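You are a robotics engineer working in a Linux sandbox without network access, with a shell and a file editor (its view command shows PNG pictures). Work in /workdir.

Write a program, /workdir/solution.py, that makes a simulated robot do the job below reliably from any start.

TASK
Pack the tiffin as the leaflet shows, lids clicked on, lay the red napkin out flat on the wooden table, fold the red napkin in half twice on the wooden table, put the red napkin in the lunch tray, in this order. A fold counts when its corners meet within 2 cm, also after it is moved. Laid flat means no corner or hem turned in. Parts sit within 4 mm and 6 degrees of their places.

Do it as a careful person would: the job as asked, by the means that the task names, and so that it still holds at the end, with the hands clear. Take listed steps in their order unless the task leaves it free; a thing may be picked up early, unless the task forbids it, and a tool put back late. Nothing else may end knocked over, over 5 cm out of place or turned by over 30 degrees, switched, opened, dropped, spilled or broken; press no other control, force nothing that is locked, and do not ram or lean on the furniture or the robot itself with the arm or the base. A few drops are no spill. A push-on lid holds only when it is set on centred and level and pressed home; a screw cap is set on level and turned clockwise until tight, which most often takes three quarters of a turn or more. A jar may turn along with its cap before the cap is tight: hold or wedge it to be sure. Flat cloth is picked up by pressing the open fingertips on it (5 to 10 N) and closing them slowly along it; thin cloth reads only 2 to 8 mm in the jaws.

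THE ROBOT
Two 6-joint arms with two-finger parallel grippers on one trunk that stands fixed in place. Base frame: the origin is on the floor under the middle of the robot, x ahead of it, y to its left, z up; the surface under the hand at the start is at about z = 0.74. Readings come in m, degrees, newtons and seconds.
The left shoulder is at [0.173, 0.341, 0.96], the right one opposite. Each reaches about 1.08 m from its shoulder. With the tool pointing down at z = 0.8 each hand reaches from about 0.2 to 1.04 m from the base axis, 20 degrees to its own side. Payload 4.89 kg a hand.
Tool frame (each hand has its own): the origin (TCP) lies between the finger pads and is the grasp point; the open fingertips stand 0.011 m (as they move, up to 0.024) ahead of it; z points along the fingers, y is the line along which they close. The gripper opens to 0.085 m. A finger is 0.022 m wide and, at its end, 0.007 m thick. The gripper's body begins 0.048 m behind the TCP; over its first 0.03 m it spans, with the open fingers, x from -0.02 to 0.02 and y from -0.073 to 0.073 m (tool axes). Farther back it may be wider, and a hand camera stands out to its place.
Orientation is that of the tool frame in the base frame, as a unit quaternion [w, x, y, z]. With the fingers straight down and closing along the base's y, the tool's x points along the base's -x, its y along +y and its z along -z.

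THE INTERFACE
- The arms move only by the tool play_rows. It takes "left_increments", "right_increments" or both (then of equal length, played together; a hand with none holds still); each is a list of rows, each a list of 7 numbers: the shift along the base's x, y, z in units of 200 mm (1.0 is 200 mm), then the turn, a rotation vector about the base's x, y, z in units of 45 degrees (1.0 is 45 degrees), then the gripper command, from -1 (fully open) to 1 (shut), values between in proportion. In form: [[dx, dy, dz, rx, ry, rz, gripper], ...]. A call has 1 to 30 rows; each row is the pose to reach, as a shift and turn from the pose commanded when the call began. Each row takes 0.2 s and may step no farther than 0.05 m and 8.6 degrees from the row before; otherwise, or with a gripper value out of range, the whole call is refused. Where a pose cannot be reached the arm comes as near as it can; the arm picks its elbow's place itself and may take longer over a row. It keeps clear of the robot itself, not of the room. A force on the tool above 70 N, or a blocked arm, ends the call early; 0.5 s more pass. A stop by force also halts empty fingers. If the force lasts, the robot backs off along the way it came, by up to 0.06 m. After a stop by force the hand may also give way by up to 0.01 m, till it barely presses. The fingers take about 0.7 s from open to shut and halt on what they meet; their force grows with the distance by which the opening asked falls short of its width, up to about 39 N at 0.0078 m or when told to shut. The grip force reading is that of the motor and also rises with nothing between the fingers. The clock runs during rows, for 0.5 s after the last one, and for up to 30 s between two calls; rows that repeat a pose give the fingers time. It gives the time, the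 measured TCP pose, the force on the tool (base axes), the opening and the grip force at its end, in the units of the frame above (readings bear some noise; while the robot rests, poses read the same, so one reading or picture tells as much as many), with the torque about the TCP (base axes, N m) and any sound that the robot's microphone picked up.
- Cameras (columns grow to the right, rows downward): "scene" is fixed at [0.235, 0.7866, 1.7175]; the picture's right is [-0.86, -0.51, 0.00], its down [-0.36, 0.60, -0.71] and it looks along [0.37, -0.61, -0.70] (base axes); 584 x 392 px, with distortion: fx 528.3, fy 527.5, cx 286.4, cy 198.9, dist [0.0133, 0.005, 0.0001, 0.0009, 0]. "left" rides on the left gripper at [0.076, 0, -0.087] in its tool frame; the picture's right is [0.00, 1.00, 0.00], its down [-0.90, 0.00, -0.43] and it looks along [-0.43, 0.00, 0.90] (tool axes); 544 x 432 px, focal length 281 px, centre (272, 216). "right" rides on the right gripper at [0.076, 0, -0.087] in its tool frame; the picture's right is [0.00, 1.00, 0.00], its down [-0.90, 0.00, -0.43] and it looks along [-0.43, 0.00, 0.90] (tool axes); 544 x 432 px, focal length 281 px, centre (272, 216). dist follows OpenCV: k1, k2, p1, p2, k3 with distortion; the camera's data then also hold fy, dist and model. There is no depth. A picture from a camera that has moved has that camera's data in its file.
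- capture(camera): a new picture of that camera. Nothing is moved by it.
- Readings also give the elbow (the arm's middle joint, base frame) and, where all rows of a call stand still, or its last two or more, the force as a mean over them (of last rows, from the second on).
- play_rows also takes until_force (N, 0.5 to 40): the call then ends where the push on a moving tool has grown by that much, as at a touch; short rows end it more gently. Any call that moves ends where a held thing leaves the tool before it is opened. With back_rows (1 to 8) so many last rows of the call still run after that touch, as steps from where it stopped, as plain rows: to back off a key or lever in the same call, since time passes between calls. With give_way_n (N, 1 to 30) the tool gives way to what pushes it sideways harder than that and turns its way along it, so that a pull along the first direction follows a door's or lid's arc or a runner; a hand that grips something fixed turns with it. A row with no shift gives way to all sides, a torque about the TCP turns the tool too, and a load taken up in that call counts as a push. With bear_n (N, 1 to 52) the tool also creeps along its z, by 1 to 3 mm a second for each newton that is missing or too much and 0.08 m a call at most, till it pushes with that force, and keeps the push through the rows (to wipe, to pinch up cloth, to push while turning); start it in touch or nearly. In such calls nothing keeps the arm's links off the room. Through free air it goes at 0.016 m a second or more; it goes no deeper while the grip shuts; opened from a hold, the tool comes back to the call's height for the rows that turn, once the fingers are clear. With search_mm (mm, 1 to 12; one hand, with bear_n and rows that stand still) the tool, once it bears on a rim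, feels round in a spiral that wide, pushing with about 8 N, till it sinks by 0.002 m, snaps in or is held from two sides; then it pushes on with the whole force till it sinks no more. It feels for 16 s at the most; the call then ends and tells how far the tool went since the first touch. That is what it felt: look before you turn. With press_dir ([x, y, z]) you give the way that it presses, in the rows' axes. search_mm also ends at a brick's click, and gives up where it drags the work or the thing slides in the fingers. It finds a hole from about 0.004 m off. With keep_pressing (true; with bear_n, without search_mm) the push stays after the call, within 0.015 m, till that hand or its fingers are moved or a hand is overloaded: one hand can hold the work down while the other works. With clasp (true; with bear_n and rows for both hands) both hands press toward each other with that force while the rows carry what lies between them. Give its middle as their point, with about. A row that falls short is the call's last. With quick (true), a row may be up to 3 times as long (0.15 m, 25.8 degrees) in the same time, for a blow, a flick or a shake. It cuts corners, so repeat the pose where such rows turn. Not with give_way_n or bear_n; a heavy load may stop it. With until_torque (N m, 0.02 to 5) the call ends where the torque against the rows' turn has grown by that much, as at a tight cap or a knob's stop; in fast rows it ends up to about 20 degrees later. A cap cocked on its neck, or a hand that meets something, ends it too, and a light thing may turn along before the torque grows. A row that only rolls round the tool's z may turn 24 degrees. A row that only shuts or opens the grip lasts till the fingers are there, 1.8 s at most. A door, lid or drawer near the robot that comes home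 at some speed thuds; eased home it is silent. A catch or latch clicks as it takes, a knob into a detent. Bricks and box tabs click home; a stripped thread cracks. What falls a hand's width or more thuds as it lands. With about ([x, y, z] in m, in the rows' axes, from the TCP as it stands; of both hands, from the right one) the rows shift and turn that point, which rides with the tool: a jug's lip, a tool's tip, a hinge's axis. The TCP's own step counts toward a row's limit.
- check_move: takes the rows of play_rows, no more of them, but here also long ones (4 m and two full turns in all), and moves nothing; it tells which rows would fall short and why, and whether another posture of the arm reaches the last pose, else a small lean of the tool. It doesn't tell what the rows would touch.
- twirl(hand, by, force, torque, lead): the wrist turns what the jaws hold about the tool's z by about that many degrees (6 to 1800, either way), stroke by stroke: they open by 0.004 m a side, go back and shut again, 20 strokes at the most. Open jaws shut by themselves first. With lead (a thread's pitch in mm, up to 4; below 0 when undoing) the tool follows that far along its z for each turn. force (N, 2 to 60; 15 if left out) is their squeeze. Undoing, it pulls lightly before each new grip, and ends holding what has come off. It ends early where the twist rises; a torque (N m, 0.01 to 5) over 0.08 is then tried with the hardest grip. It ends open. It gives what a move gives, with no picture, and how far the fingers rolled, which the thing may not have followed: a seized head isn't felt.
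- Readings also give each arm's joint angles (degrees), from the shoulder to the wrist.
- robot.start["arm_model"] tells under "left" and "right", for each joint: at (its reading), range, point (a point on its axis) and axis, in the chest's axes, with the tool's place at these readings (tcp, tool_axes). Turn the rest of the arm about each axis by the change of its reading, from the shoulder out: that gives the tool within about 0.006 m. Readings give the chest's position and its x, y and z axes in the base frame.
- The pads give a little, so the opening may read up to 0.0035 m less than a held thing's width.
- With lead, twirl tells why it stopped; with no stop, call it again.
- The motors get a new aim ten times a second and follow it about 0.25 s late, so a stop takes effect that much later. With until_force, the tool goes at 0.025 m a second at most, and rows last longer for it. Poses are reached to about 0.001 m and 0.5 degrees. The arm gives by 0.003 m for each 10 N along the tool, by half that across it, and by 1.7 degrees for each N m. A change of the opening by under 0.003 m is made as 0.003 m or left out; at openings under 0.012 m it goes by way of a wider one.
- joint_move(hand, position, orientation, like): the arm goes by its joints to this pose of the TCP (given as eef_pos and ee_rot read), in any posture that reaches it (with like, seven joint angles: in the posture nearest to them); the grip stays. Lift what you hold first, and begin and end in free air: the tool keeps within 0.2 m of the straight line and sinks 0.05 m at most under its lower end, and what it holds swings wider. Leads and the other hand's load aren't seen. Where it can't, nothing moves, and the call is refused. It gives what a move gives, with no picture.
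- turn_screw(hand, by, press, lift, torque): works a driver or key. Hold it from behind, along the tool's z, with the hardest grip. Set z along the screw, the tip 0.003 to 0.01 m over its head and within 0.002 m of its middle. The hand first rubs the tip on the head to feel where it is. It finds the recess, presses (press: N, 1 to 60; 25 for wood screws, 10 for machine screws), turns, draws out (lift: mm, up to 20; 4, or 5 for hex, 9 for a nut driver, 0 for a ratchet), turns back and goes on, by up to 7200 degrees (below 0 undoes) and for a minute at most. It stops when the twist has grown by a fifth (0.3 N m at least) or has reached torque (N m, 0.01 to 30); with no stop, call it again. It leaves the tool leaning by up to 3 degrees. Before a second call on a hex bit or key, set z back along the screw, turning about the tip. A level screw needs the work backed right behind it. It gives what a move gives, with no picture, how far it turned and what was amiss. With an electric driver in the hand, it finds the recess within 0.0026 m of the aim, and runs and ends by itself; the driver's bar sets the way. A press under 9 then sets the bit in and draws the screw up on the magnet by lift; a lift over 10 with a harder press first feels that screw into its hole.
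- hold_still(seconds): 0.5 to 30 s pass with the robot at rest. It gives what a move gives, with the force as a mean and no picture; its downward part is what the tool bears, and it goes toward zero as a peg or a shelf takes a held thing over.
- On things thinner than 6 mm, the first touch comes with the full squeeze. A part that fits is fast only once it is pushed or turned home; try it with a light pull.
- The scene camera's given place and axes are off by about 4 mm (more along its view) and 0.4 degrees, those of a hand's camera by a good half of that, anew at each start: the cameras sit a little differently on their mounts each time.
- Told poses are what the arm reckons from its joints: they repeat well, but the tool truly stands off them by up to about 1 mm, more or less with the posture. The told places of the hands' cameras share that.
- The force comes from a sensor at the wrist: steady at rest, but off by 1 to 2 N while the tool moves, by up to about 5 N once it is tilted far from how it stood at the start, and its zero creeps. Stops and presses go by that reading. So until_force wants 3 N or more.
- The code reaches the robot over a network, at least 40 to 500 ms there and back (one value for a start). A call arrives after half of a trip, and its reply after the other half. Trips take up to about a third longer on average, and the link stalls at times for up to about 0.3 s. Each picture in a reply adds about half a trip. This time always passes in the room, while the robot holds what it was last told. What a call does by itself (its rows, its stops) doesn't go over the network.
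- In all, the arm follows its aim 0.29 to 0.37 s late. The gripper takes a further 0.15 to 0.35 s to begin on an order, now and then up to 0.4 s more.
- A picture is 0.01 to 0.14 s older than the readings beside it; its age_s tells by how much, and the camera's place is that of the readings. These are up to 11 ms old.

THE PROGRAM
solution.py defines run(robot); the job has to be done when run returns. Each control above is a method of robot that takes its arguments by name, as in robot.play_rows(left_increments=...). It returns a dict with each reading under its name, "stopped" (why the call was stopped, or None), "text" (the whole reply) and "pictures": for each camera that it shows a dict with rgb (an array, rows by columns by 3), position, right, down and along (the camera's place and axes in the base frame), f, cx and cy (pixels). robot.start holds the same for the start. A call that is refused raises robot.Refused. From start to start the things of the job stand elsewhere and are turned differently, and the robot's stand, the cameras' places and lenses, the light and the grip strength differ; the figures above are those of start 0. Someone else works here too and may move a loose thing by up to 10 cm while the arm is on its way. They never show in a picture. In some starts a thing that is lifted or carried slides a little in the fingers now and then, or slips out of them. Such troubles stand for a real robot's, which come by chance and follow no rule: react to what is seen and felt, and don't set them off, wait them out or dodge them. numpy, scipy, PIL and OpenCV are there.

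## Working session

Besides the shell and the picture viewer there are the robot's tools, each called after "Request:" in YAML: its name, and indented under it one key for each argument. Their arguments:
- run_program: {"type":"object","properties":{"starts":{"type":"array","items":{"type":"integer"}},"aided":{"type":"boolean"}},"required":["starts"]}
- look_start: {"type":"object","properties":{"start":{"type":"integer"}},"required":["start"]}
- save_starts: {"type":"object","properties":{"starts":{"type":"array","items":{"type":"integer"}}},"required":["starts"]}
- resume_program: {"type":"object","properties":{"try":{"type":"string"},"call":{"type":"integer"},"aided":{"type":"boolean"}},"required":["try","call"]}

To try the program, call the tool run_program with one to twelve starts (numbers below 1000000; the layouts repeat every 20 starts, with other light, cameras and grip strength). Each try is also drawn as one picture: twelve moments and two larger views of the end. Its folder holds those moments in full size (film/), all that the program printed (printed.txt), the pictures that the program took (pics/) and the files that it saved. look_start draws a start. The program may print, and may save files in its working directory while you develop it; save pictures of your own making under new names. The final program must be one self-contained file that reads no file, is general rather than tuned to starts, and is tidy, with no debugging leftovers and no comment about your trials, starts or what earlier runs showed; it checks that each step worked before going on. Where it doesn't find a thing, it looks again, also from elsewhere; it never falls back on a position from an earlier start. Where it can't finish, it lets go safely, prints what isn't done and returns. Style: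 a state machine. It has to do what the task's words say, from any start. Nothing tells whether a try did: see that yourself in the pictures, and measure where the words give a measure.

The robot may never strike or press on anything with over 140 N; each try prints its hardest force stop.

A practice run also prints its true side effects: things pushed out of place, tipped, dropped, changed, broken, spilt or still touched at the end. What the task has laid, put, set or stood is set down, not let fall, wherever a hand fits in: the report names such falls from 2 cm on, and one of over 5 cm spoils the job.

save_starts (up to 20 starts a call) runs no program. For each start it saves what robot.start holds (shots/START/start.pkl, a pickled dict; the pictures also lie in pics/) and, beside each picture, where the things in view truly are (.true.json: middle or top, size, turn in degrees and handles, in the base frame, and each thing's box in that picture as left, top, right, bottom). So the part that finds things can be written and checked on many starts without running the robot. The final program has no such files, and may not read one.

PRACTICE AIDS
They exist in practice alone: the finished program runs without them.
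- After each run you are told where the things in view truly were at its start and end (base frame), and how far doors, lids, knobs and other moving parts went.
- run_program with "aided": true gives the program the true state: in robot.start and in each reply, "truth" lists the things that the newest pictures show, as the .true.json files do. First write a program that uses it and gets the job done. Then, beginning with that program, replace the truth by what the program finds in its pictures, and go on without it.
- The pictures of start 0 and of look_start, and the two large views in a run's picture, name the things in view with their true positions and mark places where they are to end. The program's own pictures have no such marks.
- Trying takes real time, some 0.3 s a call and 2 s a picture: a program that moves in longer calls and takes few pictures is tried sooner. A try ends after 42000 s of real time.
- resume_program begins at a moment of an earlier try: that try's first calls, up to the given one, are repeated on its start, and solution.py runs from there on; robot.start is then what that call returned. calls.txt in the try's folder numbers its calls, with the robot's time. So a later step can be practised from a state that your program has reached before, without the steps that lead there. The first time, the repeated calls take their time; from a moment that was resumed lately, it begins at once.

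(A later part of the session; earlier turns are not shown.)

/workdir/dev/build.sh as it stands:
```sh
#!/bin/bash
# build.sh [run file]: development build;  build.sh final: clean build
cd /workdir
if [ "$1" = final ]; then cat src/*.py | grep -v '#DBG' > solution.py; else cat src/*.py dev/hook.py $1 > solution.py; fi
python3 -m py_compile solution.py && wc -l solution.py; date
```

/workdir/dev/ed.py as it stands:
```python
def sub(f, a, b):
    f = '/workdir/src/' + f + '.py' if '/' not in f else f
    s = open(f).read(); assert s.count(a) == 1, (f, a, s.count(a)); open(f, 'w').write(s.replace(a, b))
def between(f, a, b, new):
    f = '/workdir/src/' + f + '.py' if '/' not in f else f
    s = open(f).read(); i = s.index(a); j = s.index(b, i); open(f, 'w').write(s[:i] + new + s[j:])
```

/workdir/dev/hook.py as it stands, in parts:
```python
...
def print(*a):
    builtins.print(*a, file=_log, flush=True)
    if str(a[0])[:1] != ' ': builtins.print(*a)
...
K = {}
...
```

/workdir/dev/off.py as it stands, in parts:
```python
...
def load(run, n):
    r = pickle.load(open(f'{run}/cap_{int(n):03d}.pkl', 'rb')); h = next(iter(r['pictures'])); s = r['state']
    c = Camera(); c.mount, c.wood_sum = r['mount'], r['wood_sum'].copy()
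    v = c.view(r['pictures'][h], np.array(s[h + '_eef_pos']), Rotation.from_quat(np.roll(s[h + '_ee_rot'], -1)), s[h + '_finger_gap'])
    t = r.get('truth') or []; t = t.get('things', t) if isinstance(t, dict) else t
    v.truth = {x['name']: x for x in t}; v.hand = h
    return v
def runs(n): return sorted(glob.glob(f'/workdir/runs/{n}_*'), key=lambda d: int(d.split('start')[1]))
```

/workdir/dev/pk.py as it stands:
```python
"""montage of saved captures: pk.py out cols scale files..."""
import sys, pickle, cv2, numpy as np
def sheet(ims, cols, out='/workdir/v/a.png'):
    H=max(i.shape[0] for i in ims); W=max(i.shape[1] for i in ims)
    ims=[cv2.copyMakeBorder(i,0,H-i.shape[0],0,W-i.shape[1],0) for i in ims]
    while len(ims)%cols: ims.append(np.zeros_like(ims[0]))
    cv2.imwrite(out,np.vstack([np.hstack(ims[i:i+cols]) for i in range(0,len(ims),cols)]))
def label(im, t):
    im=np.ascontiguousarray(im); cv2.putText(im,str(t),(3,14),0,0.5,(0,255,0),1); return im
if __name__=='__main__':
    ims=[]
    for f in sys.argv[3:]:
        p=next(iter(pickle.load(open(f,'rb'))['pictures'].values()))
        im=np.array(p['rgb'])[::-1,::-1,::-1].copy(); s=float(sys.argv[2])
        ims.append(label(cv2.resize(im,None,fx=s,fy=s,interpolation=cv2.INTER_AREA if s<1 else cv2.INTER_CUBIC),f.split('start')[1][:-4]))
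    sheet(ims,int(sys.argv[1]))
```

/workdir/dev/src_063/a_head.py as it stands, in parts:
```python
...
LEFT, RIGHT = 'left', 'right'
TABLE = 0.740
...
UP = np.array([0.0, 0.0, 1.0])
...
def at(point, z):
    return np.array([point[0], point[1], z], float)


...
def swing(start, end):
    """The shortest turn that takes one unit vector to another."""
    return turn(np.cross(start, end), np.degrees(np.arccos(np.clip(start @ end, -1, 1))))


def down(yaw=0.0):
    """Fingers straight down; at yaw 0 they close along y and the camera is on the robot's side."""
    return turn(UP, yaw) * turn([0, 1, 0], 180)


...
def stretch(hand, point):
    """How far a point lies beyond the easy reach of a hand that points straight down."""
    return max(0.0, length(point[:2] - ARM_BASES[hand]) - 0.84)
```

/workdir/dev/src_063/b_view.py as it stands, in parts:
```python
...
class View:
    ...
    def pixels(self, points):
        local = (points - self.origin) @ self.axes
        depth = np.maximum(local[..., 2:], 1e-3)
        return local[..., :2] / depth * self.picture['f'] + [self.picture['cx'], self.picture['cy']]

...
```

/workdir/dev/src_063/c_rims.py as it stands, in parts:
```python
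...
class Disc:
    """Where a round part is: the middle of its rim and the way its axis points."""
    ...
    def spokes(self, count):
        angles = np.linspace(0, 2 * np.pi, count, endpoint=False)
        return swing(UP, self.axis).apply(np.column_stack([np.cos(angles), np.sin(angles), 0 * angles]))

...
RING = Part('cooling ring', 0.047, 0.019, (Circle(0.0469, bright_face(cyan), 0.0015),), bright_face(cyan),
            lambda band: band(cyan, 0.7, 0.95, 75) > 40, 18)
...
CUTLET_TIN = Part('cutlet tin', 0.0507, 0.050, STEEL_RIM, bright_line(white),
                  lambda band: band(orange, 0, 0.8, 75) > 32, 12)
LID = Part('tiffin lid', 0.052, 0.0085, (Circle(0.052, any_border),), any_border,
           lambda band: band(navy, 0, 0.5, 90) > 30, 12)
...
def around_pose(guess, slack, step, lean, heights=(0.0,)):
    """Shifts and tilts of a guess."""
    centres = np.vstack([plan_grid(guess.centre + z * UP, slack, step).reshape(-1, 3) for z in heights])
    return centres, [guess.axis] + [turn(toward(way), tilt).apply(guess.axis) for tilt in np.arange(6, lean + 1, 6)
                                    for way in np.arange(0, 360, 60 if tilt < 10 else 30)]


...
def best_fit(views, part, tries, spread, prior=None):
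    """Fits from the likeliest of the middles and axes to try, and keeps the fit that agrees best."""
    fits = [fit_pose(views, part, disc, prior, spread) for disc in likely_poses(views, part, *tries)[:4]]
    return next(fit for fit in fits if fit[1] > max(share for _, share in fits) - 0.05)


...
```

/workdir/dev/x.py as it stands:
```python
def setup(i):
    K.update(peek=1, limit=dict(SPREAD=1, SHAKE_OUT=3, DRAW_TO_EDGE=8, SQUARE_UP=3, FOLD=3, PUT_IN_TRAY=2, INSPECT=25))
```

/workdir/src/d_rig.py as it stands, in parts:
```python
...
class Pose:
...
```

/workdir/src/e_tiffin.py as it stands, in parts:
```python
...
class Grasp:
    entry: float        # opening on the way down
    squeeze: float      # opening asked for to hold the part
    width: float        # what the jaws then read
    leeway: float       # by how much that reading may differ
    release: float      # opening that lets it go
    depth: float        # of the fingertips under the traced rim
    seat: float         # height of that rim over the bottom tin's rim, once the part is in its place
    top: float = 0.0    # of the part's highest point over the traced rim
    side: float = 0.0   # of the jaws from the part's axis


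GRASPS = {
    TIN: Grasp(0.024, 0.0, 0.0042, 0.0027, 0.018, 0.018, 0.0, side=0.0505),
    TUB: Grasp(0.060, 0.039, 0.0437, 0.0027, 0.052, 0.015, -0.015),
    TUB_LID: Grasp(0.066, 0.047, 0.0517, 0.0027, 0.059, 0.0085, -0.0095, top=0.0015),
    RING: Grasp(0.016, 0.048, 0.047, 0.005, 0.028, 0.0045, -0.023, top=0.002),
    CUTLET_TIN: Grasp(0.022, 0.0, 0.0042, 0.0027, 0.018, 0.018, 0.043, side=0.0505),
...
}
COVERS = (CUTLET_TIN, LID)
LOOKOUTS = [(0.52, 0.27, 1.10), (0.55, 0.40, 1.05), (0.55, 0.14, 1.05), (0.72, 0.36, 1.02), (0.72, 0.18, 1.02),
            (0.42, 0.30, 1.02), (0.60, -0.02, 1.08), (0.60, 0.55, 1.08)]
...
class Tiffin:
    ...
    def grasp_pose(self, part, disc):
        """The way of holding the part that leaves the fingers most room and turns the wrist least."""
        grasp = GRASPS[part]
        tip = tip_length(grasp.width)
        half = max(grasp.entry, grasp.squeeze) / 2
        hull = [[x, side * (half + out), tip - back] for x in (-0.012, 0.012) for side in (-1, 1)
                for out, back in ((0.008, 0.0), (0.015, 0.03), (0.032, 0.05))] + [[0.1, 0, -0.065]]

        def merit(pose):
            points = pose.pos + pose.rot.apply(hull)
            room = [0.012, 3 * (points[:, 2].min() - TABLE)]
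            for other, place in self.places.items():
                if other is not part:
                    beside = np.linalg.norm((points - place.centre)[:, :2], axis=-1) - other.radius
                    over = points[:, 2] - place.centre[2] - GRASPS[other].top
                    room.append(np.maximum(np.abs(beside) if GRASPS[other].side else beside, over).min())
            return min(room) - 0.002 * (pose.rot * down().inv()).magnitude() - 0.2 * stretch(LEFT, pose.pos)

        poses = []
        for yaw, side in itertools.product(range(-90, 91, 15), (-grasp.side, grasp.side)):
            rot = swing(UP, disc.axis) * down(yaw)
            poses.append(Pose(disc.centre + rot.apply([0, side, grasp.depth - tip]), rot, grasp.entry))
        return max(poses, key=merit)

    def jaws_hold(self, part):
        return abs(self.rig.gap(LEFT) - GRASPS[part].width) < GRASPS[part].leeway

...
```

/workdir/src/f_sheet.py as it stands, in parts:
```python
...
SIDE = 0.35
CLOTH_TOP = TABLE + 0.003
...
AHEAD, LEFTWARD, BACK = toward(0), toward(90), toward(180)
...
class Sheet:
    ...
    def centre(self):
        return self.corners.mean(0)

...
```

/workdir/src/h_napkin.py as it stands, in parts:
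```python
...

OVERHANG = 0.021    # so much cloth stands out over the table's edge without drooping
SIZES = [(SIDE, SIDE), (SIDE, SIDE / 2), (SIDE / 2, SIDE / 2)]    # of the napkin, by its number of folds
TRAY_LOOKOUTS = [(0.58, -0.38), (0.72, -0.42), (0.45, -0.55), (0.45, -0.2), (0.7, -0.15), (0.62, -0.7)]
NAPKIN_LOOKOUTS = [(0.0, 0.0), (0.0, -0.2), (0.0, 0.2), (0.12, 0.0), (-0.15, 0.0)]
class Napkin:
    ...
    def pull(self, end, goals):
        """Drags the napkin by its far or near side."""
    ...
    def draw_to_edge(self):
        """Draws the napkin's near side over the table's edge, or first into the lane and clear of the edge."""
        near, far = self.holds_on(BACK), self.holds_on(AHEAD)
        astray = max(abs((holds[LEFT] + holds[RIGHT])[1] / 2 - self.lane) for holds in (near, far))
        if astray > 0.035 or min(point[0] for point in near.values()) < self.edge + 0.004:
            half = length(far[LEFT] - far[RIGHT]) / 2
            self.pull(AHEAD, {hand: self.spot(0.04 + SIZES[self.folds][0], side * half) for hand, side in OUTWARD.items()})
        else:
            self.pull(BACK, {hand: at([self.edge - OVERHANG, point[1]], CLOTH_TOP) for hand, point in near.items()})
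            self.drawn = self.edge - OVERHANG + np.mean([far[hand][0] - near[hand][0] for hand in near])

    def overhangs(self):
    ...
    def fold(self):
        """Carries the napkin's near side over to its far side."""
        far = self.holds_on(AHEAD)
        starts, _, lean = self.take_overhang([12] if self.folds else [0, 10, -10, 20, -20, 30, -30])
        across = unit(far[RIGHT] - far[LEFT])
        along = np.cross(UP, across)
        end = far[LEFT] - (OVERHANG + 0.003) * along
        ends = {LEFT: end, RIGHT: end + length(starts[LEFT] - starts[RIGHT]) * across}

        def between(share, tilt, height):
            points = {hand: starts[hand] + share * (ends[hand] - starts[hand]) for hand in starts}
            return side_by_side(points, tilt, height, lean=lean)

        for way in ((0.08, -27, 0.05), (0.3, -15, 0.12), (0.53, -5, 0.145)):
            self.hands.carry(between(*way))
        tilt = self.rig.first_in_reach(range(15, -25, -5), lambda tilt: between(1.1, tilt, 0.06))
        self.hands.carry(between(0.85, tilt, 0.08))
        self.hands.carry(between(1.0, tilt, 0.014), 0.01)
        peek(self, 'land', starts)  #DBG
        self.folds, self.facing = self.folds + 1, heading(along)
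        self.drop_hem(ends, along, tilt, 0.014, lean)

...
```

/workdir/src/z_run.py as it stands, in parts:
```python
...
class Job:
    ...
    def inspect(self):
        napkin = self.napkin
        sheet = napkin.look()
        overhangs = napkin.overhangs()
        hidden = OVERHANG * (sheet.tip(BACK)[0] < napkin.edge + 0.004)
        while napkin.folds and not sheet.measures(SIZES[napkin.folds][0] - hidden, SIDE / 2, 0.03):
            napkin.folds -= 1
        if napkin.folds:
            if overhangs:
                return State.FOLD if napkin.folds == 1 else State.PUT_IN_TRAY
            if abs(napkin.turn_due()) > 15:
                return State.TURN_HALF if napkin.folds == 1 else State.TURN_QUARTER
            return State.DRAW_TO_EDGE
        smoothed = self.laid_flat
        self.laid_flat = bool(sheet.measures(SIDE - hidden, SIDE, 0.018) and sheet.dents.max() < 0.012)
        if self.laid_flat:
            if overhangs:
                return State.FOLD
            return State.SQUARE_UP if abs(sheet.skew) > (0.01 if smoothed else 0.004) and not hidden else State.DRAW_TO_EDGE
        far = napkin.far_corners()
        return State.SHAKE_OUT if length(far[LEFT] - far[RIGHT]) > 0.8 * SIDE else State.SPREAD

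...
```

```bash
cd /workdir/dev && cat ed.py && python3 - <<'EOF'
from ed import *
sub('h_napkin', """OVERHANG = 0.021    # so much cloth stands out over the table's edge without drooping
SIZES = [(SIDE, SIDE), (SIDE, SIDE / 2), (SIDE / 2, SIDE / 2)]    # of the napkin, by its number of folds
""", """# By the napkin's number of folds:
SIZES = [(SIDE, SIDE), (SIDE, SIDE / 2), (SIDE / 2, SIDE / 2)]
OVERHANGS = [0.018, 0.018, 0.021]   # so much of it stands out over the table's edge without drooping
LANDINGS = [0.0165, 0.022]          # so far short of the far side the fingers lay the carried hem down

""")
sub('h_napkin', """            self.pull(BACK, {hand: at([self.edge - OVERHANG, point[1]], CLOTH_TOP) for hand, point in near.items()})
            self.drawn = self.edge - OVERHANG + np.mean([far[hand][0] - near[hand][0] for hand in near])
""", """            hem = self.edge - OVERHANGS[self.folds]
            self.pull(BACK, {hand: at([hem, point[1]], CLOTH_TOP) for hand, point in near.items()})
            self.drawn = hem + np.mean([far[hand][0] - near[hand][0] for hand in near])
""")
sub('h_napkin', "end = far[LEFT] - (OVERHANG + 0.003) * along", "end = far[LEFT] - LANDINGS[self.folds] * along")
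sub('z_run', "hidden = OVERHANG * (", "hidden = OVERHANGS[napkin.folds] * (")
sub('e_tiffin', """    side: float = 0.0   # of the jaws from the part's axis
""", """    side: float = 0.0   # of the jaws from the part's axis
    slack: float = 0.0  # by how much the jaws may miss that axis where room is short
""")
sub('e_tiffin', "0.052, 0.015, -0.015),", "0.052, 0.015, -0.015, slack=0.006),")
sub('e_tiffin', "-0.0095, top=0.0015),", "-0.0095, top=0.0015, slack=0.006),")
between('e_tiffin', "        half = max(grasp.entry, grasp.squeeze) / 2\n", "    def jaws_hold", '''
        def room(pose):
            half = max(pose.gap, grasp.squeeze) / 2
            points = pose.pos + pose.rot.apply([[0.1, 0, -0.065]] + [
                [x, side * (half + out), tip - back] for x in (-0.012, 0, 0.012) for side in (-1, 1)
                for thickness, back in FINGER for out in np.linspace(0, thickness, 6)])
            gaps = [0.012, 3 * (points[:, 2].min() - TABLE)]
            for other, place in self.places.items():
                if other is not part:
                    beside = np.linalg.norm((points - place.centre)[:, :2], axis=-1) - other.radius
                    over = points[:, 2] - place.centre[2] - GRASPS[other].top
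                    gaps.append(np.maximum(np.abs(beside) - 0.002 if GRASPS[other].side else beside, over).min())
            return min(gaps)

        choices = []
        for yaw, side, miss in itertools.product(range(-90, 91, 15), {-grasp.side, grasp.side}, {-grasp.slack, 0, grasp.slack}):
            rot = swing(UP, disc.axis) * down(yaw)
            pose = Pose(disc.centre + rot.apply([miss, side, grasp.depth - tip]), rot, grasp.release if miss else grasp.entry)
            merit = min(room(pose), 0.002) if miss else room(pose)
            choices.append((merit - 0.002 * np.radians(abs(yaw)) * (merit > 0.002) - 0.2 * stretch(LEFT, pose.pos), pose))
        return max(choices, key=lambda choice: choice[0])[1]

''')
sub('e_tiffin', "COVERS = (CUTLET_TIN, LID)\n", "FINGER = [(0.008, 0.0), (0.012, 0.015), (0.015, 0.03), (0.032, 0.05)]  # its thickness, so far back from its tip\nCOVERS = (CUTLET_TIN, LID)\n")
EOF
cd /workdir; grep -n "def grasp_pose" -A34 src/e_tiffin.py; grep -n -i "tub" runs/069_start10/log.txt | head -40
```

```text
def sub(f, a, b):
    f = '/workdir/src/' + f + '.py' if '/' not in f else f
    s = open(f).read(); assert s.count(a) == 1, (f, a, s.count(a)); open(f, 'w').write(s.replace(a, b))
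def between(f, a, b, new):
    f = '/workdir/src/' + f + '.py' if '/' not in f else f
    s = open(f).read(); i = s.index(a); j = s.index(b, i); open(f, 'w').write(s[:i] + new + s[j:])
194:    def grasp_pose(self, part, disc):
195-        """The way of holding the part that leaves the fingers most room and turns the wrist least."""
196-        grasp = GRASPS[part]
197-        tip = tip_length(grasp.width)
198-
199-        def room(pose):
200-            half = max(pose.gap, grasp.squeeze) / 2
201-            points = pose.pos + pose.rot.apply([[0.1, 0, -0.065]] + [
202-                [x, side * (half + out), tip - back] for x in (-0.012, 0, 0.012) for side in (-1, 1)
203-                for thickness, back in FINGER for out in np.linspace(0, thickness, 6)])
204-            gaps = [0.012, 3 * (points[:, 2].min() - TABLE)]
205-            for other, place in self.places.items():
206-                if other is not part:
207-                    beside = np.linalg.norm((points - place.centre)[:, :2], axis=-1) - other.radius
208-                    over = points[:, 2] - place.centre[2] - GRASPS[other].top
209-                    gaps.append(np.maximum(np.abs(beside) - 0.002 if GRASPS[other].side else beside, over).min())
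210-            return min(gaps)
211-
212-        choices = []
213-        for yaw, side, miss in itertools.product(range(-90, 91, 15), {-grasp.side, grasp.side}, {-grasp.slack, 0, grasp.slack}):
214-            rot = swing(UP, disc.axis) * down(yaw)
215-            pose = Pose(disc.centre + rot.apply([miss, side, grasp.depth - tip]), rot, grasp.release if miss else grasp.entry)
216-            merit = min(room(pose), 0.002) if miss else room(pose)
217-            choices.append((merit - 0.002 * np.radians(abs(yaw)) * (merit > 0.002) - 0.2 * stretch(LEFT, pose.pos), pose))
218-        return max(choices, key=lambda choice: choice[0])[1]
219-
220-    def jaws_hold(self, part):
221-        return abs(self.rig.gap(LEFT) - GRASPS[part].width) < GRASPS[part].leeway
222-
223-    def pick(self, part, disc):
224-        rig, grasp = self.rig, GRASPS[part]
225-        pose = self.grasp_pose(part, disc)
226-        rig.travel({LEFT: pose.shifted(disc.axis * (grasp.depth + grasp.top + 0.035))}, self.top() + 0.04, step=0.03)
227-        touched = rig.feel({LEFT: pose}, step=0.005)
228-        shift = self.follow(rig.look(LEFT), part, disc)
42:  measure mayo tub [523.8 447.5 771.8] tilt 18.2 share 0.82 ERR [-0.8  0.1 -1.5] truetilt 19
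47:  follow [-0.9 -0.3  0.3] mayo tub [522.9 447.2 772.1] tilt 18.6 share 0.80 ERR [-1.7 -0.  -1.2] truetilt 19
60:  measure mayo tub [583.7 360.6 774.2] tilt 1.8 share 1.00 ERR [-0.9 -0.6 -1.8] truetilt 0
64:  follow [-0.4 -0.4 -0.6] mayo tub [583.3 360.2 775.4] tilt 0.2 share 0.98 ERR [-1.7 -0.8 -0.6] truetilt 0
69:While putting a part in the tiffin: the mayo tub slipped out of the fingers
82:  measure mayo tub [595.5 336.5 773.5] tilt 2.9 share 0.82 ERR [-2.1 -0.2 -2.5] truetilt 180
86:  follow [-0.2 -0.9 -1.2] mayo tub [595.4 335.6 772.3] tilt 0.3 share 0.48 ERR [-1.6 -1.4 -3.7] truetilt 180
91:While putting a part in the tiffin: the mayo tub slipped out of the fingers
108:  measure mayo tub [694.  258.4 788.1] tilt 3.1 share 1.00 ERR [-0.4  0.  -1.8] truetilt 0
112:  follow [-0.2 -0.5  1.1] mayo tub [693.7 257.9 789.2] tilt 0.5 share 1.00 ERR [-1.2  0.1 -0.8] truetilt 0
113:While putting a part in the tiffin: the mayo tub is not between the fingers
126:  measure mayo tub [693.8 258.6 788.2] tilt 4.0 share 0.97 ERR [-0.5 -0.  -1.8] truetilt 0
130:  follow [-1.2  0.2  1.1] mayo tub [692.6 258.8 789.3] tilt 0.5 share 1.00 ERR [-1.3 -0.1 -0.7] truetilt 0
131:While putting a part in the tiffin: the mayo tub is not between the fingers
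144:  measure mayo tub [692.9 259.6 788.6] tilt 2.0 share 1.00 ERR [-0.6  0.5 -1.4] truetilt 0
148:  follow [-0.  -0.5  0.4] mayo tub [692.9 259.1 789. ] tilt 0.5 share 1.00 ERR [-1.1  0.2 -1. ] truetilt 0
149:While putting a part in the tiffin: the mayo tub is not between the fingers
162:  measure mayo tub [692.7 259.5 787.6] tilt 4.0 share 0.98 ERR [-0.4  0.1 -2.4] truetilt 0
166:  follow [ 0.1 -0.6  1.2] mayo tub [692.8 259.  788.8] tilt 0.6 share 1.00 ERR [-1.1  0.1 -1.2] truetilt 0
167:While putting a part in the tiffin: the mayo tub is not between the fingers
180:  measure mayo tub [692.9 259.6 788.5] tilt 2.0 share 1.00 ERR [-0.6  0.4 -1.5] truetilt 0
184:  follow [-0.1 -0.6  0.6] mayo tub [692.8 259.  789.1] tilt 0.5 share 1.00 ERR [-1.1  0.1 -0.9] truetilt 0
185:While putting a part in the tiffin: the mayo tub is not between the fingers
198:  measure mayo tub [692.7 259.5 788.4] tilt 3.2 share 1.00 ERR [-0.6  0.1 -1.5] truetilt 0
202:  follow [-0.1 -0.7  0.7] mayo tub [692.6 258.8 789.1] tilt 0.5 share 1.00 ERR [-1.3 -0.1 -0.9] truetilt 0
203:While putting a part in the tiffin: the mayo tub is not between the fingers
216:  measure mayo tub [692.9 259.5 788.1] tilt 4.2 share 0.98 ERR [-0.3 -0.  -1.9] truetilt 0
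220:  follow [-0.2 -0.7  0.9] mayo tub [692.7 258.8 789. ] tilt 0.5 share 1.00 ERR [-1.3 -0.1 -1. ] truetilt 0
221:While putting a part in the tiffin: the mayo tub is not between the fingers
234:  measure mayo tub [692.9 259.4 787.9] tilt 4.2 share 0.98 ERR [-0.3 -0.2 -2.1] truetilt 0
238:  follow [-0.5 -0.3  1.1] mayo tub [692.4 259.1 789. ] tilt 0.6 share 1.00 ERR [-1.5 -0.8 -1. ] truetilt 0
239:While putting a part in the tiffin: the mayo tub is not between the fingers
252:  measure mayo tub [692.4 259.7 788.8] tilt 1.8 share 1.00 ERR [-1.3 -0.7 -1.2] truetilt 0
256:  follow [-0.1 -0.5  0.3] mayo tub [692.3 259.2 789.1] tilt 0.5 share 1.00 ERR [-1.7 -0.7 -0.9] truetilt 0
257:While putting a part in the tiffin: the mayo tub is not between the fingers
```

```bash
cd /workdir/dev && python3 - <<'EOF'
from ed import *
between('e_tiffin', "        choices = []\n        for yaw, side, miss", "    def jaws_hold", '''        choices = []
        for yaw, side, miss in itertools.product(range(-90, 91, 15), {-grasp.side, grasp.side}, {-grasp.slack, 0, grasp.slack}):
            rot = swing(UP, disc.axis) * down(yaw)
            pose = Pose(disc.centre + rot.apply([miss, side, grasp.depth - tip]), rot, grasp.release if miss else grasp.entry)
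            choices.append((np.exp(-room(pose) / 0.004) + abs(yaw) / 1200 + 50 * abs(miss) + 6 * stretch(LEFT, pose.pos), pose))
        return min(choices, key=lambda choice: choice[0])[1]

''')
EOF
cd /workdir; dev/build.sh dev/x.py; sed -n 1,41p runs/069_start10/log.txt | grep measure; sed -n 92,108p runs/069_start10/log.txt | cut -c1-170; grep -n "" runs/069_start10/calls.txt | sed -n 60,85p | cut -c1-100
```

```text
1771 solution.py
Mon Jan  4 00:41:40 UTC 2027
  measure bottom tin [605.8 175.1 790.5] tilt 5.7 share 0.72 ERR [-1.1  0.4 -0.4] truetilt 6
  measure bottom tin [678.8 274.2 794.1] tilt 0.3 share 0.73 ERR [-1.1  0.3  0.1] truetilt 0
      t=152.2 l p=[0.6789, 0.2742, 0.8936] e=[-0.4 -0.5 -0.1] F=[0.0, -0.1, 0.1] g=0.0396/0.0    
 STATE STAND_TIN 0 152.2 call 71
      t=153.8 l p=[0.6892, 0.2459, 0.8739] e=[ 0.1 -0.1 -0.1] F=[0.2, 0.8, 0.3] g=0.0852/0.1    
  pic 22 left
      t=158.4 l p=[0.707, 0.2842, 0.8737] e=[-0.1 -0.2 -0.3] F=[-0.5, -0.3, 0.3] g=0.0852/0.1    
  pic 23 left
  measure bottom tin [679.3 273.4 794.6] tilt 0.8 share 0.70 ERR [-1.9  0.6  0.6] truetilt 0
 STATE PUT_PART 0 158.4 call 75
      t=162.9 l p=[0.5959, 0.3362, 0.854] e=[ 0.4 -0.3  0.5] F=[0.0, 0.2, 0.1] g=0.0852/0.1    
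  pic 24 left
      t=166.3 l p=[0.555, 0.3366, 1.0201] e=[-0.5  0.1  0.1] F=[-0.4, 0.0, -0.7] g=0.0852/0.0    
  pic 25 left
      t=169.8 l p=[0.7044, 0.2295, 0.8654] e=[-0.1 -0.1 -0. ] F=[-0.2, 0.0, -0.1] g=0.0852/0.2    
  pic 26 left
      t=173.6 l p=[0.7227, 0.2684, 0.8658] e=[0.3 0.4 0.4] F=[0.3, 0.3, 0.0] g=0.0852/0.1    
  pic 27 left
  measure mayo tub [694.  258.4 788.1] tilt 3.1 share 1.00 ERR [-0.4  0.  -1.8] truetilt 0
60:60 129.6 s play_rows
61:61 129.9 s capture
62:62 133.4 s play_rows
63:63 133.8 s capture
64:64 138.8 s play_rows
65:65 141.9 s play_rows
66:66 142.3 s capture
67:67 145.1 s play_rows
68:68 146.9 s play_rows
69:69 148.9 s play_rows
70:70 150.1 s play_rows
71:71 152.2 s play_rows
72:72 153.8 s play_rows
73:73 154.2 s capture
74:74 158.4 s play_rows
75:75 158.7 s capture
76:76 162.9 s play_rows
77:77 163.3 s capture
78:78 166.3 s play_rows
79:79 166.7 s capture
80:80 169.8 s play_rows
81:81 170.2 s capture
82:82 173.6 s play_rows
83:83 174.0 s capture
84:84 175.9 s play_rows
85:85 178.8 s play_rows
```

```bash
cd /workdir && cat > dev/y.py <<'EOF'

def setup(i):
    K.update(peek=0, limit=dict(FIND_TRAY=0))
EOF
dev/build.sh dev/y.py
```

```text
1772 solution.py
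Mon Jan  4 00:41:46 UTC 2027
```

Request:
resume_program:
  try: "069_start10"
  call: 71
  aided: true

```text
start 10: the program crashed; ended at 152 s after 0 calls; force stops 0; side effects: none; picture: runs/070_start10/film.png
truly, at the start (base frame, m): bottom tiffin tin middle [0.607, 0.177, 0.768], turned 86.0 degrees; mini mayo tub middle [0.529, 0.447, 0.76], turned 50.0 degrees; cooling ring middle [0.679, 0.405, 0.758], turned -89.0 degrees; cutlet tin middle [0.813, 0.274, 0.773], turned -89.0 degrees; white tub lid middle [0.575, 0.286, 0.755], turned -89.0 degrees; tiffin lid middle [0.812, 0.404, 0.765], turned -89.0 degrees; red napkin middle [0.734, 0.007, 0.754], its own corners [[0.901, 0.091, 0.741], [0.894, -0.089, 0.744], [0.569, -0.078, 0.741], [0.573, 0.087, 0.742]], 40% lying open; wooden table top [0.892, 0.005, 0.74], turned -90.0 degrees; lunch tray top [0.691, -0.323, 0.744], turned -90.0 degrees; tiffin board middle [0.705, 0.337, 0.744], turned -89.0 degrees; lunch tray middle [0.691, -0.323, 0.749], turned -90.0 degrees
truly, at the end (base frame, m): bottom tiffin tin middle [0.681, 0.273, 0.771], turned 87.0 degrees; mini mayo tub middle [0.695, 0.258, 0.776], turned -23.0 degrees; cooling ring middle [0.679, 0.405, 0.758], turned -89.0 degrees; cutlet tin middle [0.813, 0.274, 0.773], turned -89.0 degrees; white tub lid middle [0.573, 0.283, 0.755], turned -89.0 degrees; tiffin lid middle [0.812, 0.404, 0.765], turned -89.0 degrees; red napkin middle [0.734, 0.007, 0.754], its own corners [[0.901, 0.091, 0.741], [0.894, -0.089, 0.744], [0.569, -0.078, 0.741], [0.573, 0.087, 0.742]], 40% lying open; lunch tray top [0.691, -0.323, 0.744], turned -90.0 degrees; tiffin board middle [0.705, 0.337, 0.744], turned -89.0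 degrees; lunch tray middle [0.691, -0.323, 0.749], turned -90.0 degrees; tiffin leaflet middle [1.081, 0.125, 0.873], turned -90.0 degrees
Traceback (most recent call last):
  File "solution.py", line 1691, in run
    state = begin(job, robot)  #DBG
  File "solution.py", line 1760, in begin
    counted(robot); _tr(robot.start); setup(which(robot))
                                            ~~~~~^^^^^^^
  File "solution.py", line 1758, in which
    def which(robot): return {0.2115: 3, 0.3585: 64, 0.0306: 69, 0.2701: 39, 0.3058: 23, -0.1702: 33, -0.0284: 8, 0.5448: 5, 0.4197: 17, 0.1765: 35, 0.0581: 26, 0.1958: 27, 0.1079: 21, 0.2096: 9, 0.0339: 2, 0.135: 70, 0.4273: 90, 0.093: 11, 0.5177: 25, 0.2513: 13, 0.0393: 6, -0.0524: 14, 0.367: 19, 0.1769: 130, 0.0385: 65, 0.1119: 29, 0.2447: 30, -0.1339: 49, 0.3687: 24, -0.0639: 36, 0.3896: 41, 0.1422: 7, 0.235: 0, 0.1196: 150, 0.3465: 31, 0.3197: 44, 0.3795: 22, 0.1325: 20, 0.466: 110, 0.1327: 10, 0.4542: 18, 0.1878: 15, 0.1576: 32, 0.3656: 45, 0.2177: 37, 0.3796: 12, 0.2148: 16, 0.1229: 50, 0.0981: 4, 0.1634: 38, 0.2137: 61, -0.1028: 1, 0.1874: 28, 0.4662: 34}.get(round(float(robot.start['pictures']['scene']['position'][0]), 4))
                                                                                                                                                                                                                                                                                                                                                                                                                                                                                                                                                                                                                                                                                                                ~~~~~~~~~~~~~~~~~~~~~~~^^^^^^^^^
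KeyError: 'scene'
```

```bash
cd /workdir && sed -i "s/setup(which(robot))/setup(which(robot) if 'scene' in robot.start.get('pictures', {}) else None)/" dev/hook.py && dev/build.sh dev/y.py
```

```text
1772 solution.py
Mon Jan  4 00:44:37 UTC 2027
```

Request:
resume_program:
  try: "069_start10"
  call: 71
  aided: true

```text
start 10: the program ran to its end; ended at 456 s after 157 calls; force stops 0; side effects: none; picture: runs/071_start10/film.png
truly, at the start (base frame, m): bottom tiffin tin middle [0.607, 0.177, 0.768], turned 86.0 degrees; mini mayo tub middle [0.529, 0.447, 0.76], turned 50.0 degrees; cooling ring middle [0.679, 0.405, 0.758], turned -89.0 degrees; cutlet tin middle [0.813, 0.274, 0.773], turned -89.0 degrees; white tub lid middle [0.575, 0.286, 0.755], turned -89.0 degrees; tiffin lid middle [0.812, 0.404, 0.765], turned -89.0 degrees; red napkin middle [0.734, 0.007, 0.754], its own corners [[0.901, 0.091, 0.741], [0.894, -0.089, 0.744], [0.569, -0.078, 0.741], [0.573, 0.087, 0.742]], 40% lying open; wooden table top [0.892, 0.005, 0.74], turned -90.0 degrees; lunch tray top [0.691, -0.323, 0.744], turned -90.0 degrees; tiffin board middle [0.705, 0.337, 0.744], turned -89.0 degrees; lunch tray middle [0.691, -0.323, 0.749], turned -90.0 degrees
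truly, at the end (base frame, m): bottom tiffin tin middle [0.681, 0.273, 0.771], turned 87.0 degrees; tiffin lid middle [0.681, 0.273, 0.847], turned -90.0 degrees; red napkin middle [0.734, 0.007, 0.754], its own corners [[0.901, 0.091, 0.741], [0.894, -0.089, 0.744], [0.569, -0.078, 0.741], [0.573, 0.087, 0.742]], 40% lying open; lunch tray top [0.691, -0.323, 0.744], turned -90.0 degrees; tiffin board middle [0.705, 0.337, 0.744], turned -89.0 degrees; lunch tray middle [0.691, -0.323, 0.749], turned -90.0 degrees; tiffin leaflet middle [1.081, 0.125, 0.873], turned -90.0 degrees
While putting a part in the tiffin: the tub lid is not between the fingers
While putting a part in the tiffin: the tub lid is not between the fingers
STOPPED FIND_TRAY
```

```bash
cd /workdir && grep -E "measure|follow|While|STATE|short" runs/071_start10/log.txt | cut -c1-170; grep -B12 -m1 "While" runs/071_start10/log.txt | cut -c1-220
```

```text
 STATE SURVEY 0 152.2 call 0
 STATE CALIBRATE 0 164.9 call 5
 STATE STAND_TIN 0 176.8 call 11
  measure bottom tin [679.1 273.5 793.8] tilt 0.3 share 0.74 ERR [-1.8  0.6 -0.2] truetilt 0
 STATE PUT_PART 0 183.7 call 15
  measure mayo tub [693.8 258.6 789. ] tilt 0.9 share 1.00 ERR [-0.9  0.6 -1. ] truetilt 0
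  follow [-0.3  0.4  0.1] mayo tub [693.5 259.  789.1] tilt 0.2 share 0.98 ERR [-1.5  0.9 -0.9] truetilt 0
  follow [-0.5  0.1 -0.1] mayo tub [679.5 273.8 836.3] tilt 0.3 share 1.00 ERR [-1.5  0.7 -1.7] truetilt 0
  follow [ 0.   0.1 -0.6] bottom tin [679.2 273.6 793.4] tilt 0.2 share 0.83 ERR [-1.9  0.6 -0.6] truetilt 0
   short -0.2 True
  follow [ 0.3  0.1 -0.2] bottom tin [679.4 273.7 793.8] tilt 0.2 share 0.64 ERR [-1.6  0.7 -0.2] truetilt 0
 STATE PUT_PART 0 216.5 call 31
  measure mayo tub [679.5 273.7 777.9] tilt 1.5 share 1.00 ERR [-1.1  0.6 -2.1] truetilt 0
  follow [ 0.5 -0.1  0.1] bottom tin [679.6 273.4 794.1] tilt 0.1 share 0.83 ERR [-1.4  0.5  0.1] truetilt 0
 STATE PUT_PART 1 223.1 call 37
  measure tub lid [571.  283.8 760.2] tilt 1.6 share 0.93 ERR [-1.8  0.7  0.1] truetilt 0
  follow [ 0.3 -0.2  0.5] tub lid [571.3 283.5 760.5] tilt 0.0 share 0.92 ERR [-1.7  0.5  0.3] truetilt 0
  follow [-0.2  0.2  0.6] tub lid [678.7 274.2 820.4] tilt 0.2 share 0.89 ERR [-2.3  0.2  0.2] truetilt 0
  follow [ 0.  -0.  -0.2] bottom tin [679.1 273.5 793.8] tilt 0.1 share 0.88 ERR [-1.9  0.5 -0.2] truetilt 0
   short 0.4 True
  follow [ 0.4 -0.1 -0.4] bottom tin [679.5 273.4 793.6] tilt 0.3 share 0.89 ERR [-1.6  0.4 -0.4] truetilt 0
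 STATE PUT_PART 1 255.9 call 54
  measure tub lid [680.7 273.6 781.3] tilt 12.1 share 0.68 ERR [-0.5 -1.2 -3.8] truetilt 0
  follow [ 0.4  0.1 -0.2] bottom tin [679.6 273.6 793.8] tilt 0.0 share 0.85 ERR [-1.4  0.6 -0.2] truetilt 0
  follow [-0.8  3.3  0.1] tub lid [680.  276.9 781.4] tilt 12.0 share 0.42 ERR [-1.3  2.1 -3.6] truetilt 0
While putting a part in the tiffin: the tub lid is not between the fingers
 STATE STAND_TIN 1 271.8 call 63
  measure bottom tin [679.4 273.6 793.9] tilt 0.1 share 0.72 ERR [-1.6  0.6 -0.1] truetilt 0
 STATE PUT_PART 1 278.5 call 67
  measure tub lid [680.6 273.6 782.6] tilt 6.8 share 0.68 ERR [-0.9 -0.6 -2.5] truetilt 0
  follow [ 0.1 -0.2 -0. ] bottom tin [679.5 273.5 794. ] tilt 0.0 share 0.82 ERR [-1.5  0.5 -0. ] truetilt 0
  follow [-0.2  1.6 -0.1] tub lid [680.3 275.2 782.5] tilt 6.6 share 0.39 ERR [-1.1  1.  -2.6] truetilt 0
While putting a part in the tiffin: the tub lid is not between the fingers
 STATE STAND_TIN 1 295.6 call 76
  measure bottom tin [679.5 273.6 794.2] tilt 0.4 share 0.77 ERR [-1.7  0.7  0.2] truetilt 0
 STATE PUT_PART 1 303.1 call 80
  measure tub lid [680.2 273.9 785. ] tilt 1.4 share 0.70 ERR [-1.6 -0.2 -0.2] truetilt 0
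  follow [-0.1 -0.2  0. ] bottom tin [679.4 273.4 794. ] tilt 0.1 share 0.79 ERR [-1.7  0.4  0. ] truetilt 0
 STATE CLICK_LID 1 311.8 call 85
 STATE PUT_PART 2 326.5 call 91
  measure cooling ring [677.5 404.9 766.2] tilt 0.3 share 0.90 ERR [-1.5 -0.2 -0.3] truetilt 0
  follow [ 0.3 -0.2 -0.6] cooling ring [677.8 404.6 766.4] tilt 0.2 share 0.95 ERR [-1.1 -0.4 -0.1] truetilt 0
  follow [-0.1  0.  -0.3] cooling ring [679.1 273.5 825.8] tilt 0.2 share 0.85 ERR [-0.9  0.5 -0.7] truetilt 0
  follow [ 0.5 -0.1  0.3] bottom tin [680.  273.5 794.3] tilt 0.1 share 0.55 ERR [-1.1  0.5  0.3] truetilt 0
  follow [ 0.3 -0.1 -0.4] bottom tin [679.8 273.5 793.6] tilt 0.2 share 0.99 ERR [-1.3  0.6 -0.4] truetilt 0
 STATE PUT_PART 2 356.8 call 108
  measure cooling ring [681.3 271.8 771.5] tilt 1.6 share 0.98 ERR [-0.8  0.   1. ] truetilt 0
  follow [ 0.4  0.1 -0.1] bottom tin [679.9 273.8 793.9] tilt 0.1 share 0.77 ERR [-1.1  0.8 -0.1] truetilt 0
 STATE PUT_PART 3 363.5 call 113
  measure cutlet tin [812.2 274.2 797.7] tilt 0.1 share 0.77 ERR [-0.8  0.3 -0.3] truetilt 0
  follow [-0.  -0.3 -0.1] cutlet tin [812.2 273.9 797.9] tilt 0.2 share 0.70 ERR [-0.9 -0.1 -0.1] truetilt 0
  follow [ 0.1 -0.6 -0.4] cutlet tin [680.3 378.  857. ] tilt 0.1 share 0.88 ERR [-0.7 -0.  -1. ] truetilt 1
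  follow [ 0.2  0.  -0.5] bottom tin [679.7 273.6 793.5] tilt 0.1 share 0.82 ERR [-1.3  0.6 -0.5] truetilt 0
   short 0.1 True
 STATE PUT_PART 3 396.5 call 128
  measure cutlet tin [679.8 272.8 837.2] tilt 0.7 share 0.62 ERR [-1.4  0.8  0.2] truetilt 0
 STATE PUT_PART 4 405.2 call 132
  measure tiffin lid [810.6 404.  756. ] tilt 0.3 share 0.93 ERR [-1.4  0.1 -0. ] truetilt 0
  follow [ 0.5  0.  -0.5] tiffin lid [811.1 404.1 756. ] tilt 0.1 share 0.98 ERR [-0.9  0.1  0. ] truetilt 0
  follow [ 0.4 -0.3 -0.7] tiffin lid [680.3 378.3 854.6] tilt 0.2 share 0.98 ERR [-0.6  0.3 -0.4] truetilt 0
  follow [-0.6 -0.1 -0.6] cutlet tin [679.3 272.7 836.4] tilt 0.1 share 0.63 ERR [-1.8  0.8 -0.6] truetilt 0
   short 0.6 True
 STATE PUT_PART 4 437.6 call 148
  measure tiffin lid [680.2 273.3 839.3] tilt 0.1 share 0.95 ERR [-0.8  0.3  0.3] truetilt 0
 STATE CLICK_LID 4 444.3 call 152
 STATE FIND_TRAY 5 456.1 call 157
 STATE PUT_PART 1 255.9 call 54
      t=258.6 l p=[0.6893, 0.2452, 0.8646] e=[-0.1 -0.1  0.1] F=[-0.4, 0.5, 0.6] g=0.0852/0.0    
  pic 21 left
      t=262.6 l p=[0.7069, 0.2842, 0.8645] e=[-0.4  0.4  0. ] F=[-0.9, -0.3, 0.3] g=0.0852/0.0    
  pic 22 left
  measure tub lid [680.7 273.6 781.3] tilt 12.1 share 0.68 ERR [-0.5 -1.2 -3.8] truetilt 0
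  pic 23 left
  follow [ 0.4  0.1 -0.2] bottom tin [679.6 273.6 793.8] tilt 0.0 share 0.85 ERR [-1.4  0.6 -0.2] truetilt 0
      t=266.1 l p=[0.6719, 0.2823, 0.8373] e=[-0.7 -0.2 -0. ] F=[-0.2, 0.6, 0.7] g=0.066/0.1    
      t=269.1 l p=[0.6788, 0.2757, 0.7934] e=[-0.2  0.2  0.1] F=[-0.7, 0.7, 0.9] g=0.066/0.0 {'until_force': 4.0}   
  pic 24 left
  follow [-0.8  3.3  0.1] tub lid [680.  276.9 781.4] tilt 12.0 share 0.42 ERR [-1.3  2.1 -3.6] truetilt 0
While putting a part in the tiffin: the tub lid is not between the fingers
```

```bash
cd /workdir && cat dev/caps.py dev/crops.py dev/off.py
```

```text
import re,subprocess
def caps(run,s,tags,off=-1,nth=0):
    log=open(f'/workdir/runs/{run}_start{s}/log.txt').read(); out=[]
    for t in tags.split():
        m=re.findall(rf'PEEK {t} .*pic (\d+)',log)
        if len(m)>nth: out.append(f'/workdir/runs/{run}_start{s}/cap_{int(m[nth])+off:03d}.pkl')
    return out
def show(files,cols=5,scale=0.5,box=(0,0,544,432)):
    subprocess.run(['python3','crops.py',str(cols),str(scale),*map(str,box)]+files,cwd='/workdir/dev')
"""crops.py cols scale x0 y0 x1 y1 caps... (crop in the upright picture)"""
import sys, pickle, cv2, numpy as np
from pk import sheet, label
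x0,y0,x1,y1=map(int,sys.argv[3:7]); s=float(sys.argv[2]); ims=[]
for f in sys.argv[7:]:
    p=next(iter(pickle.load(open(f,'rb'))['pictures'].values()))
    im=np.array(p['rgb'])[y0:y1,x0:x1,::-1].copy()
    ims.append(label(cv2.resize(im,None,fx=s,fy=s,interpolation=cv2.INTER_AREA if s<1 else cv2.INTER_CUBIC),f.split('start')[1][:-4]))
sheet(ims,int(sys.argv[1]))
"""offline access to the program's perception"""
import glob, pickle, re, sys
exec(''.join(l for f in sorted(glob.glob('/workdir/src/*.py')) for l in open(f) if '#DBG' not in l))
np.set_printoptions(precision=1, suppress=True, linewidth=200)
def load(run, n):
    r = pickle.load(open(f'{run}/cap_{int(n):03d}.pkl', 'rb')); h = next(iter(r['pictures'])); s = r['state']
    c = Camera(); c.mount, c.wood_sum = r['mount'], r['wood_sum'].copy()
    v = c.view(r['pictures'][h], np.array(s[h + '_eef_pos']), Rotation.from_quat(np.roll(s[h + '_ee_rot'], -1)), s[h + '_finger_gap'])
    t = r.get('truth') or []; t = t.get('things', t) if isinstance(t, dict) else t
    v.truth = {x['name']: x for x in t}; v.hand = h
    return v
def runs(n): return sorted(glob.glob(f'/workdir/runs/{n}_*'), key=lambda d: int(d.split('start')[1]))
```

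```bash
cd /workdir/dev && cat pk.py | head -30; cat > t1.py <<'EOF'
from off import *
from pk import sheet, label
ims=[]
for n in (21,22):
    v=load('/workdir/runs/071_start10',n)
    c=np.array([.6802,.2739,.785]); p=v.pixels(c).astype(int)
    im=np.array(v.picture['rgb'])[p[1]-90:p[1]+90,p[0]-90:p[0]+90,::-1]
    im=cv2.resize(im,None,fx=3,fy=3,interpolation=cv2.INTER_CUBIC)
    pts=(v.pixels(c+0.0256*Disc(c,UP).spokes(24))-p+90.5)*3
    for q in pts: cv2.circle(im,tuple(map(int,q)),1,(0,0,255),-1)
    ims.append(im)
sheet(ims,2)
EOF
python3 t1.py
```

```text
"""montage of saved captures: pk.py out cols scale files..."""
import sys, pickle, cv2, numpy as np
def sheet(ims, cols, out='/workdir/v/a.png'):
    H=max(i.shape[0] for i in ims); W=max(i.shape[1] for i in ims)
    ims=[cv2.copyMakeBorder(i,0,H-i.shape[0],0,W-i.shape[1],0) for i in ims]
    while len(ims)%cols: ims.append(np.zeros_like(ims[0]))
    cv2.imwrite(out,np.vstack([np.hstack(ims[i:i+cols]) for i in range(0,len(ims),cols)]))
def label(im, t):
    im=np.ascontiguousarray(im); cv2.putText(im,str(t),(3,14),0,0.5,(0,255,0),1); return im
if __name__=='__main__':
    ims=[]
    for f in sys.argv[3:]:
        p=next(iter(pickle.load(open(f,'rb'))['pictures'].values()))
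        im=np.array(p['rgb'])[::-1,::-1,::-1].copy(); s=float(sys.argv[2])
        ims.append(label(cv2.resize(im,None,fx=s,fy=s,interpolation=cv2.INTER_AREA if s<1 else cv2.INTER_CUBIC),f.split('start')[1][:-4]))
    sheet(ims,int(sys.argv[1]))
```

View /workdir/v/a.png

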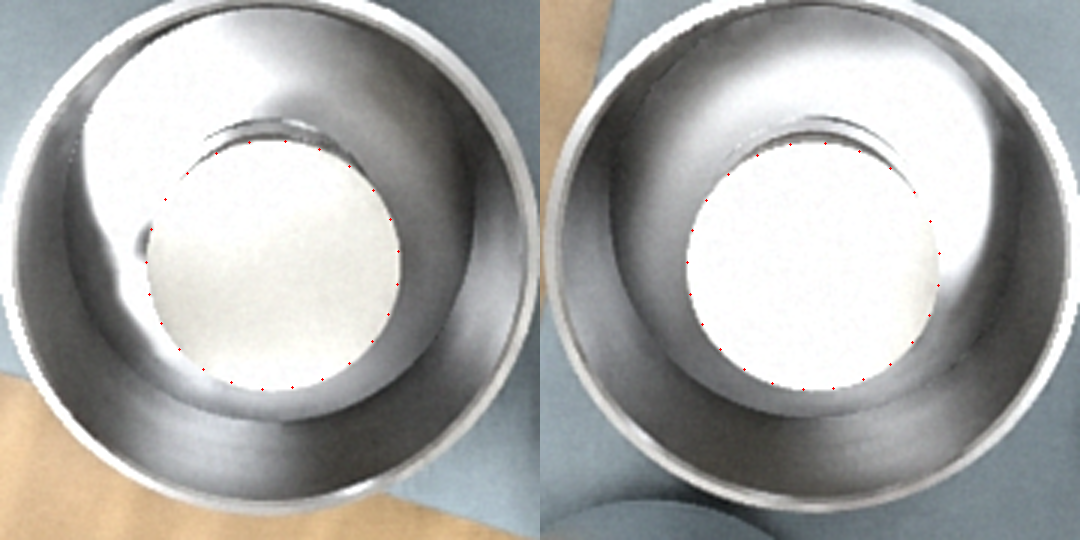

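```bash
cd /workdir/dev && cat > t2.py <<'EOF'
from off import *
from multiprocessing import Pool
PARTS={p.name:p for p in GRASPS}
def job(a):
    d,n1,n2,name,c,tt=a
    views=[load(d,n1),load(d,n2)]; part=PARTS[name]
    if part is RING and c[2]>0.769 and abs(c[2]-0.771)<0.003: return None
    guess=Disc(c,UP)
    tries=around_pose(guess,0.003,0.001,18,np.arange(-0.008,0.009,0.002))
    disc,share=best_fit(views,part,tries,(1,1,0.01,1,1))
    lv,ls=best_fit(views,part,(tries[0],[UP]),(1,1,0.01,0.005,0.005))
    return d.split('/')[-1],name,tt,round(disc.tilt,1),round(share,2),round(ls,2),((lv.centre-disc.centre)*1000).round(1)
A=[]
for d in runs('069')+runs('071')+runs('063')+runs('062'):
    pics=[]
    for l in open(d+'/log.txt'):
        m=re.match(r'  pic (\d+)',l)
        if m: pics.append(int(m[1]))
        m=re.match(r'  measure (.*?) \[(.*?)\] tilt (\S+) share (\S+) .*truetilt (\d+)',l)
        if m and (float(m[3])>2.5 or int(m[5])>1): A.append((d,pics[-2],pics[-1],m[1],np.array(m[2].split(),float)/1000,int(m[5])))
print(len(A))
with Pool(4) as p:
    for r in p.map(job,A):
        if r: print(*r)
EOF
OMP_NUM_THREADS=1 python3 t2.py
```

```text
48
069_start10 bottom tin 6 5.8 0.72 0.53 [-0.1  0.6 -2. ]
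069_start10 mayo tub 19 18.2 0.82 0.5 [1.7 0.  0.7]
069_start10 mayo tub 180 2.9 0.82 0.77 [-0.1 -0.2 -0.6]
069_start10 mayo tub 0 3.1 0.98 1.0 [ 0.  -0.1  0.3]
069_start10 mayo tub 0 3.8 0.97 0.92 [ 0.1 -0.2  0.3]
069_start10 mayo tub 0 4.1 0.98 1.0 [ 0.1 -0.1  0.3]
069_start10 mayo tub 0 3.1 1.0 1.0 [ 0.  -0.   0.2]
069_start10 mayo tub 0 4.2 0.98 0.97 [ 0.1 -0.2  0.3]
069_start10 mayo tub 0 4.1 0.98 0.98 [ 0.  -0.1  0.4]
069_start13 mayo tub 19 19.2 0.95 0.42 [ 0.9 -0.2  2. ]
069_start15 bottom tin 0 1.0 0.72 0.68 [ 0.1 -0.1  0.1]
069_start15 mayo tub 16 15.6 0.88 0.37 [ 0.3  0.7 -0.1]
069_start15 tub lid 0 10.8 0.7 0.72 [-0.2 -0.1  3.3]
069_start18 tub lid 11 11.3 0.93 0.43 [0.4 0.3 2.6]
069_start19 mayo tub 0 2.6 1.0 0.98 [ 0.  -0.   0.2]
069_start19 tub lid 11 12.3 0.83 0.45 [0.2 0.2 3.1]
069_start19 tub lid 0 2.9 0.82 0.7 [-0.  -0.2  0.3]
069_start19 bottom tin 0 1.0 0.53 0.55 [-0.1  0.2 -0.1]
069_start21 mayo tub 0 2.7 0.97 0.95 [-0.  -0.1  0.2]
069_start22 mayo tub 0 2.7 0.92 0.95 [0.1 0.1 0.3]
069_start27 tub lid 11 9.6 0.95 0.45 [ 0.3  0.5 -0.8]
069_start27 tub lid 0 3.0 0.78 0.58 [ 0.1 -0.3  0.4]
069_start44 tub lid 10 9.7 0.92 0.5 [ 0.7  1.3 -0.3]
069_start49 tub lid 10 10.6 0.93 0.57 [0.1 0.3 2.7]
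069_start49 tub lid 0 1.4 0.77 0.68 [ 0.1 -0.1  0.2]
069_start50 bottom tin 6 5.2 0.75 0.6 [-0.1  0.5 -2.8]
069_start50 mayo tub 19 19.1 0.88 0.45 [ 0.5 -0.2  2.8]
071_start10 tub lid 0 1.0 0.73 0.75 [ 0.  -0.   0.1]
071_start10 tub lid 0 1.9 0.72 0.73 [ 0.1 -0.   0.3]
063_start9 tub lid 10 10.6 0.97 0.48 [0.6 0.6 1.6]
063_start10 bottom tin 6 6.3 0.7 0.52 [-0.2  0.7 -1.8]
063_start10 mayo tub 19 18.5 0.8 0.43 [ 0.1 -0.7 -3.3]
063_start10 tub lid 0 2.6 0.75 0.73 [ 0.1 -0.1  0.4]
063_start24 mayo tub 0 3.8 1.0 0.97 [ 0.  -0.   0.2]
063_start24 mayo tub 0 3.8 0.95 1.0 [0.2 0.  0.3]
063_start24 tub lid 10 9.6 0.92 0.57 [ 0.9  1.5 -0.3]
063_start24 tub lid 0 2.7 0.75 0.72 [0.1 0.  0.3]
063_start24 tub lid 0 3.6 0.65 0.6 [ 0.  -0.1  0.8]
063_start25 mayo tub 18 17.8 0.83 0.43 [1.7 0.1 0.7]
063_start25 mayo tub 18 17.6 0.73 0.5 [ 0.5 -0.4  2.4]
063_start25 mayo tub 0 2.5 1.0 1.0 [ 0.  -0.   0.2]
063_start28 mayo tub 17 18.0 0.78 0.48 [ 2.  -0.1  0.7]
063_start28 tub lid 10 9.3 0.92 0.45 [ 0.4  0.9 -0.3]
063_start31 tub lid 18 18.3 0.97 0.45 [3.  0.1 0.8]
063_start32 mayo tub 19 18.3 0.83 0.45 [ 0.2 -0.5  2.8]
063_start32 mayo tub 0 2.6 1.0 0.97 [0.  0.1 0.2]
063_start33 mayo tub 19 18.0 0.77 0.47 [ 1.9 -0.   0.7]
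063_start39 tub lid 11 11.4 0.87 0.45 [-0.5  0.1  3.8]
```

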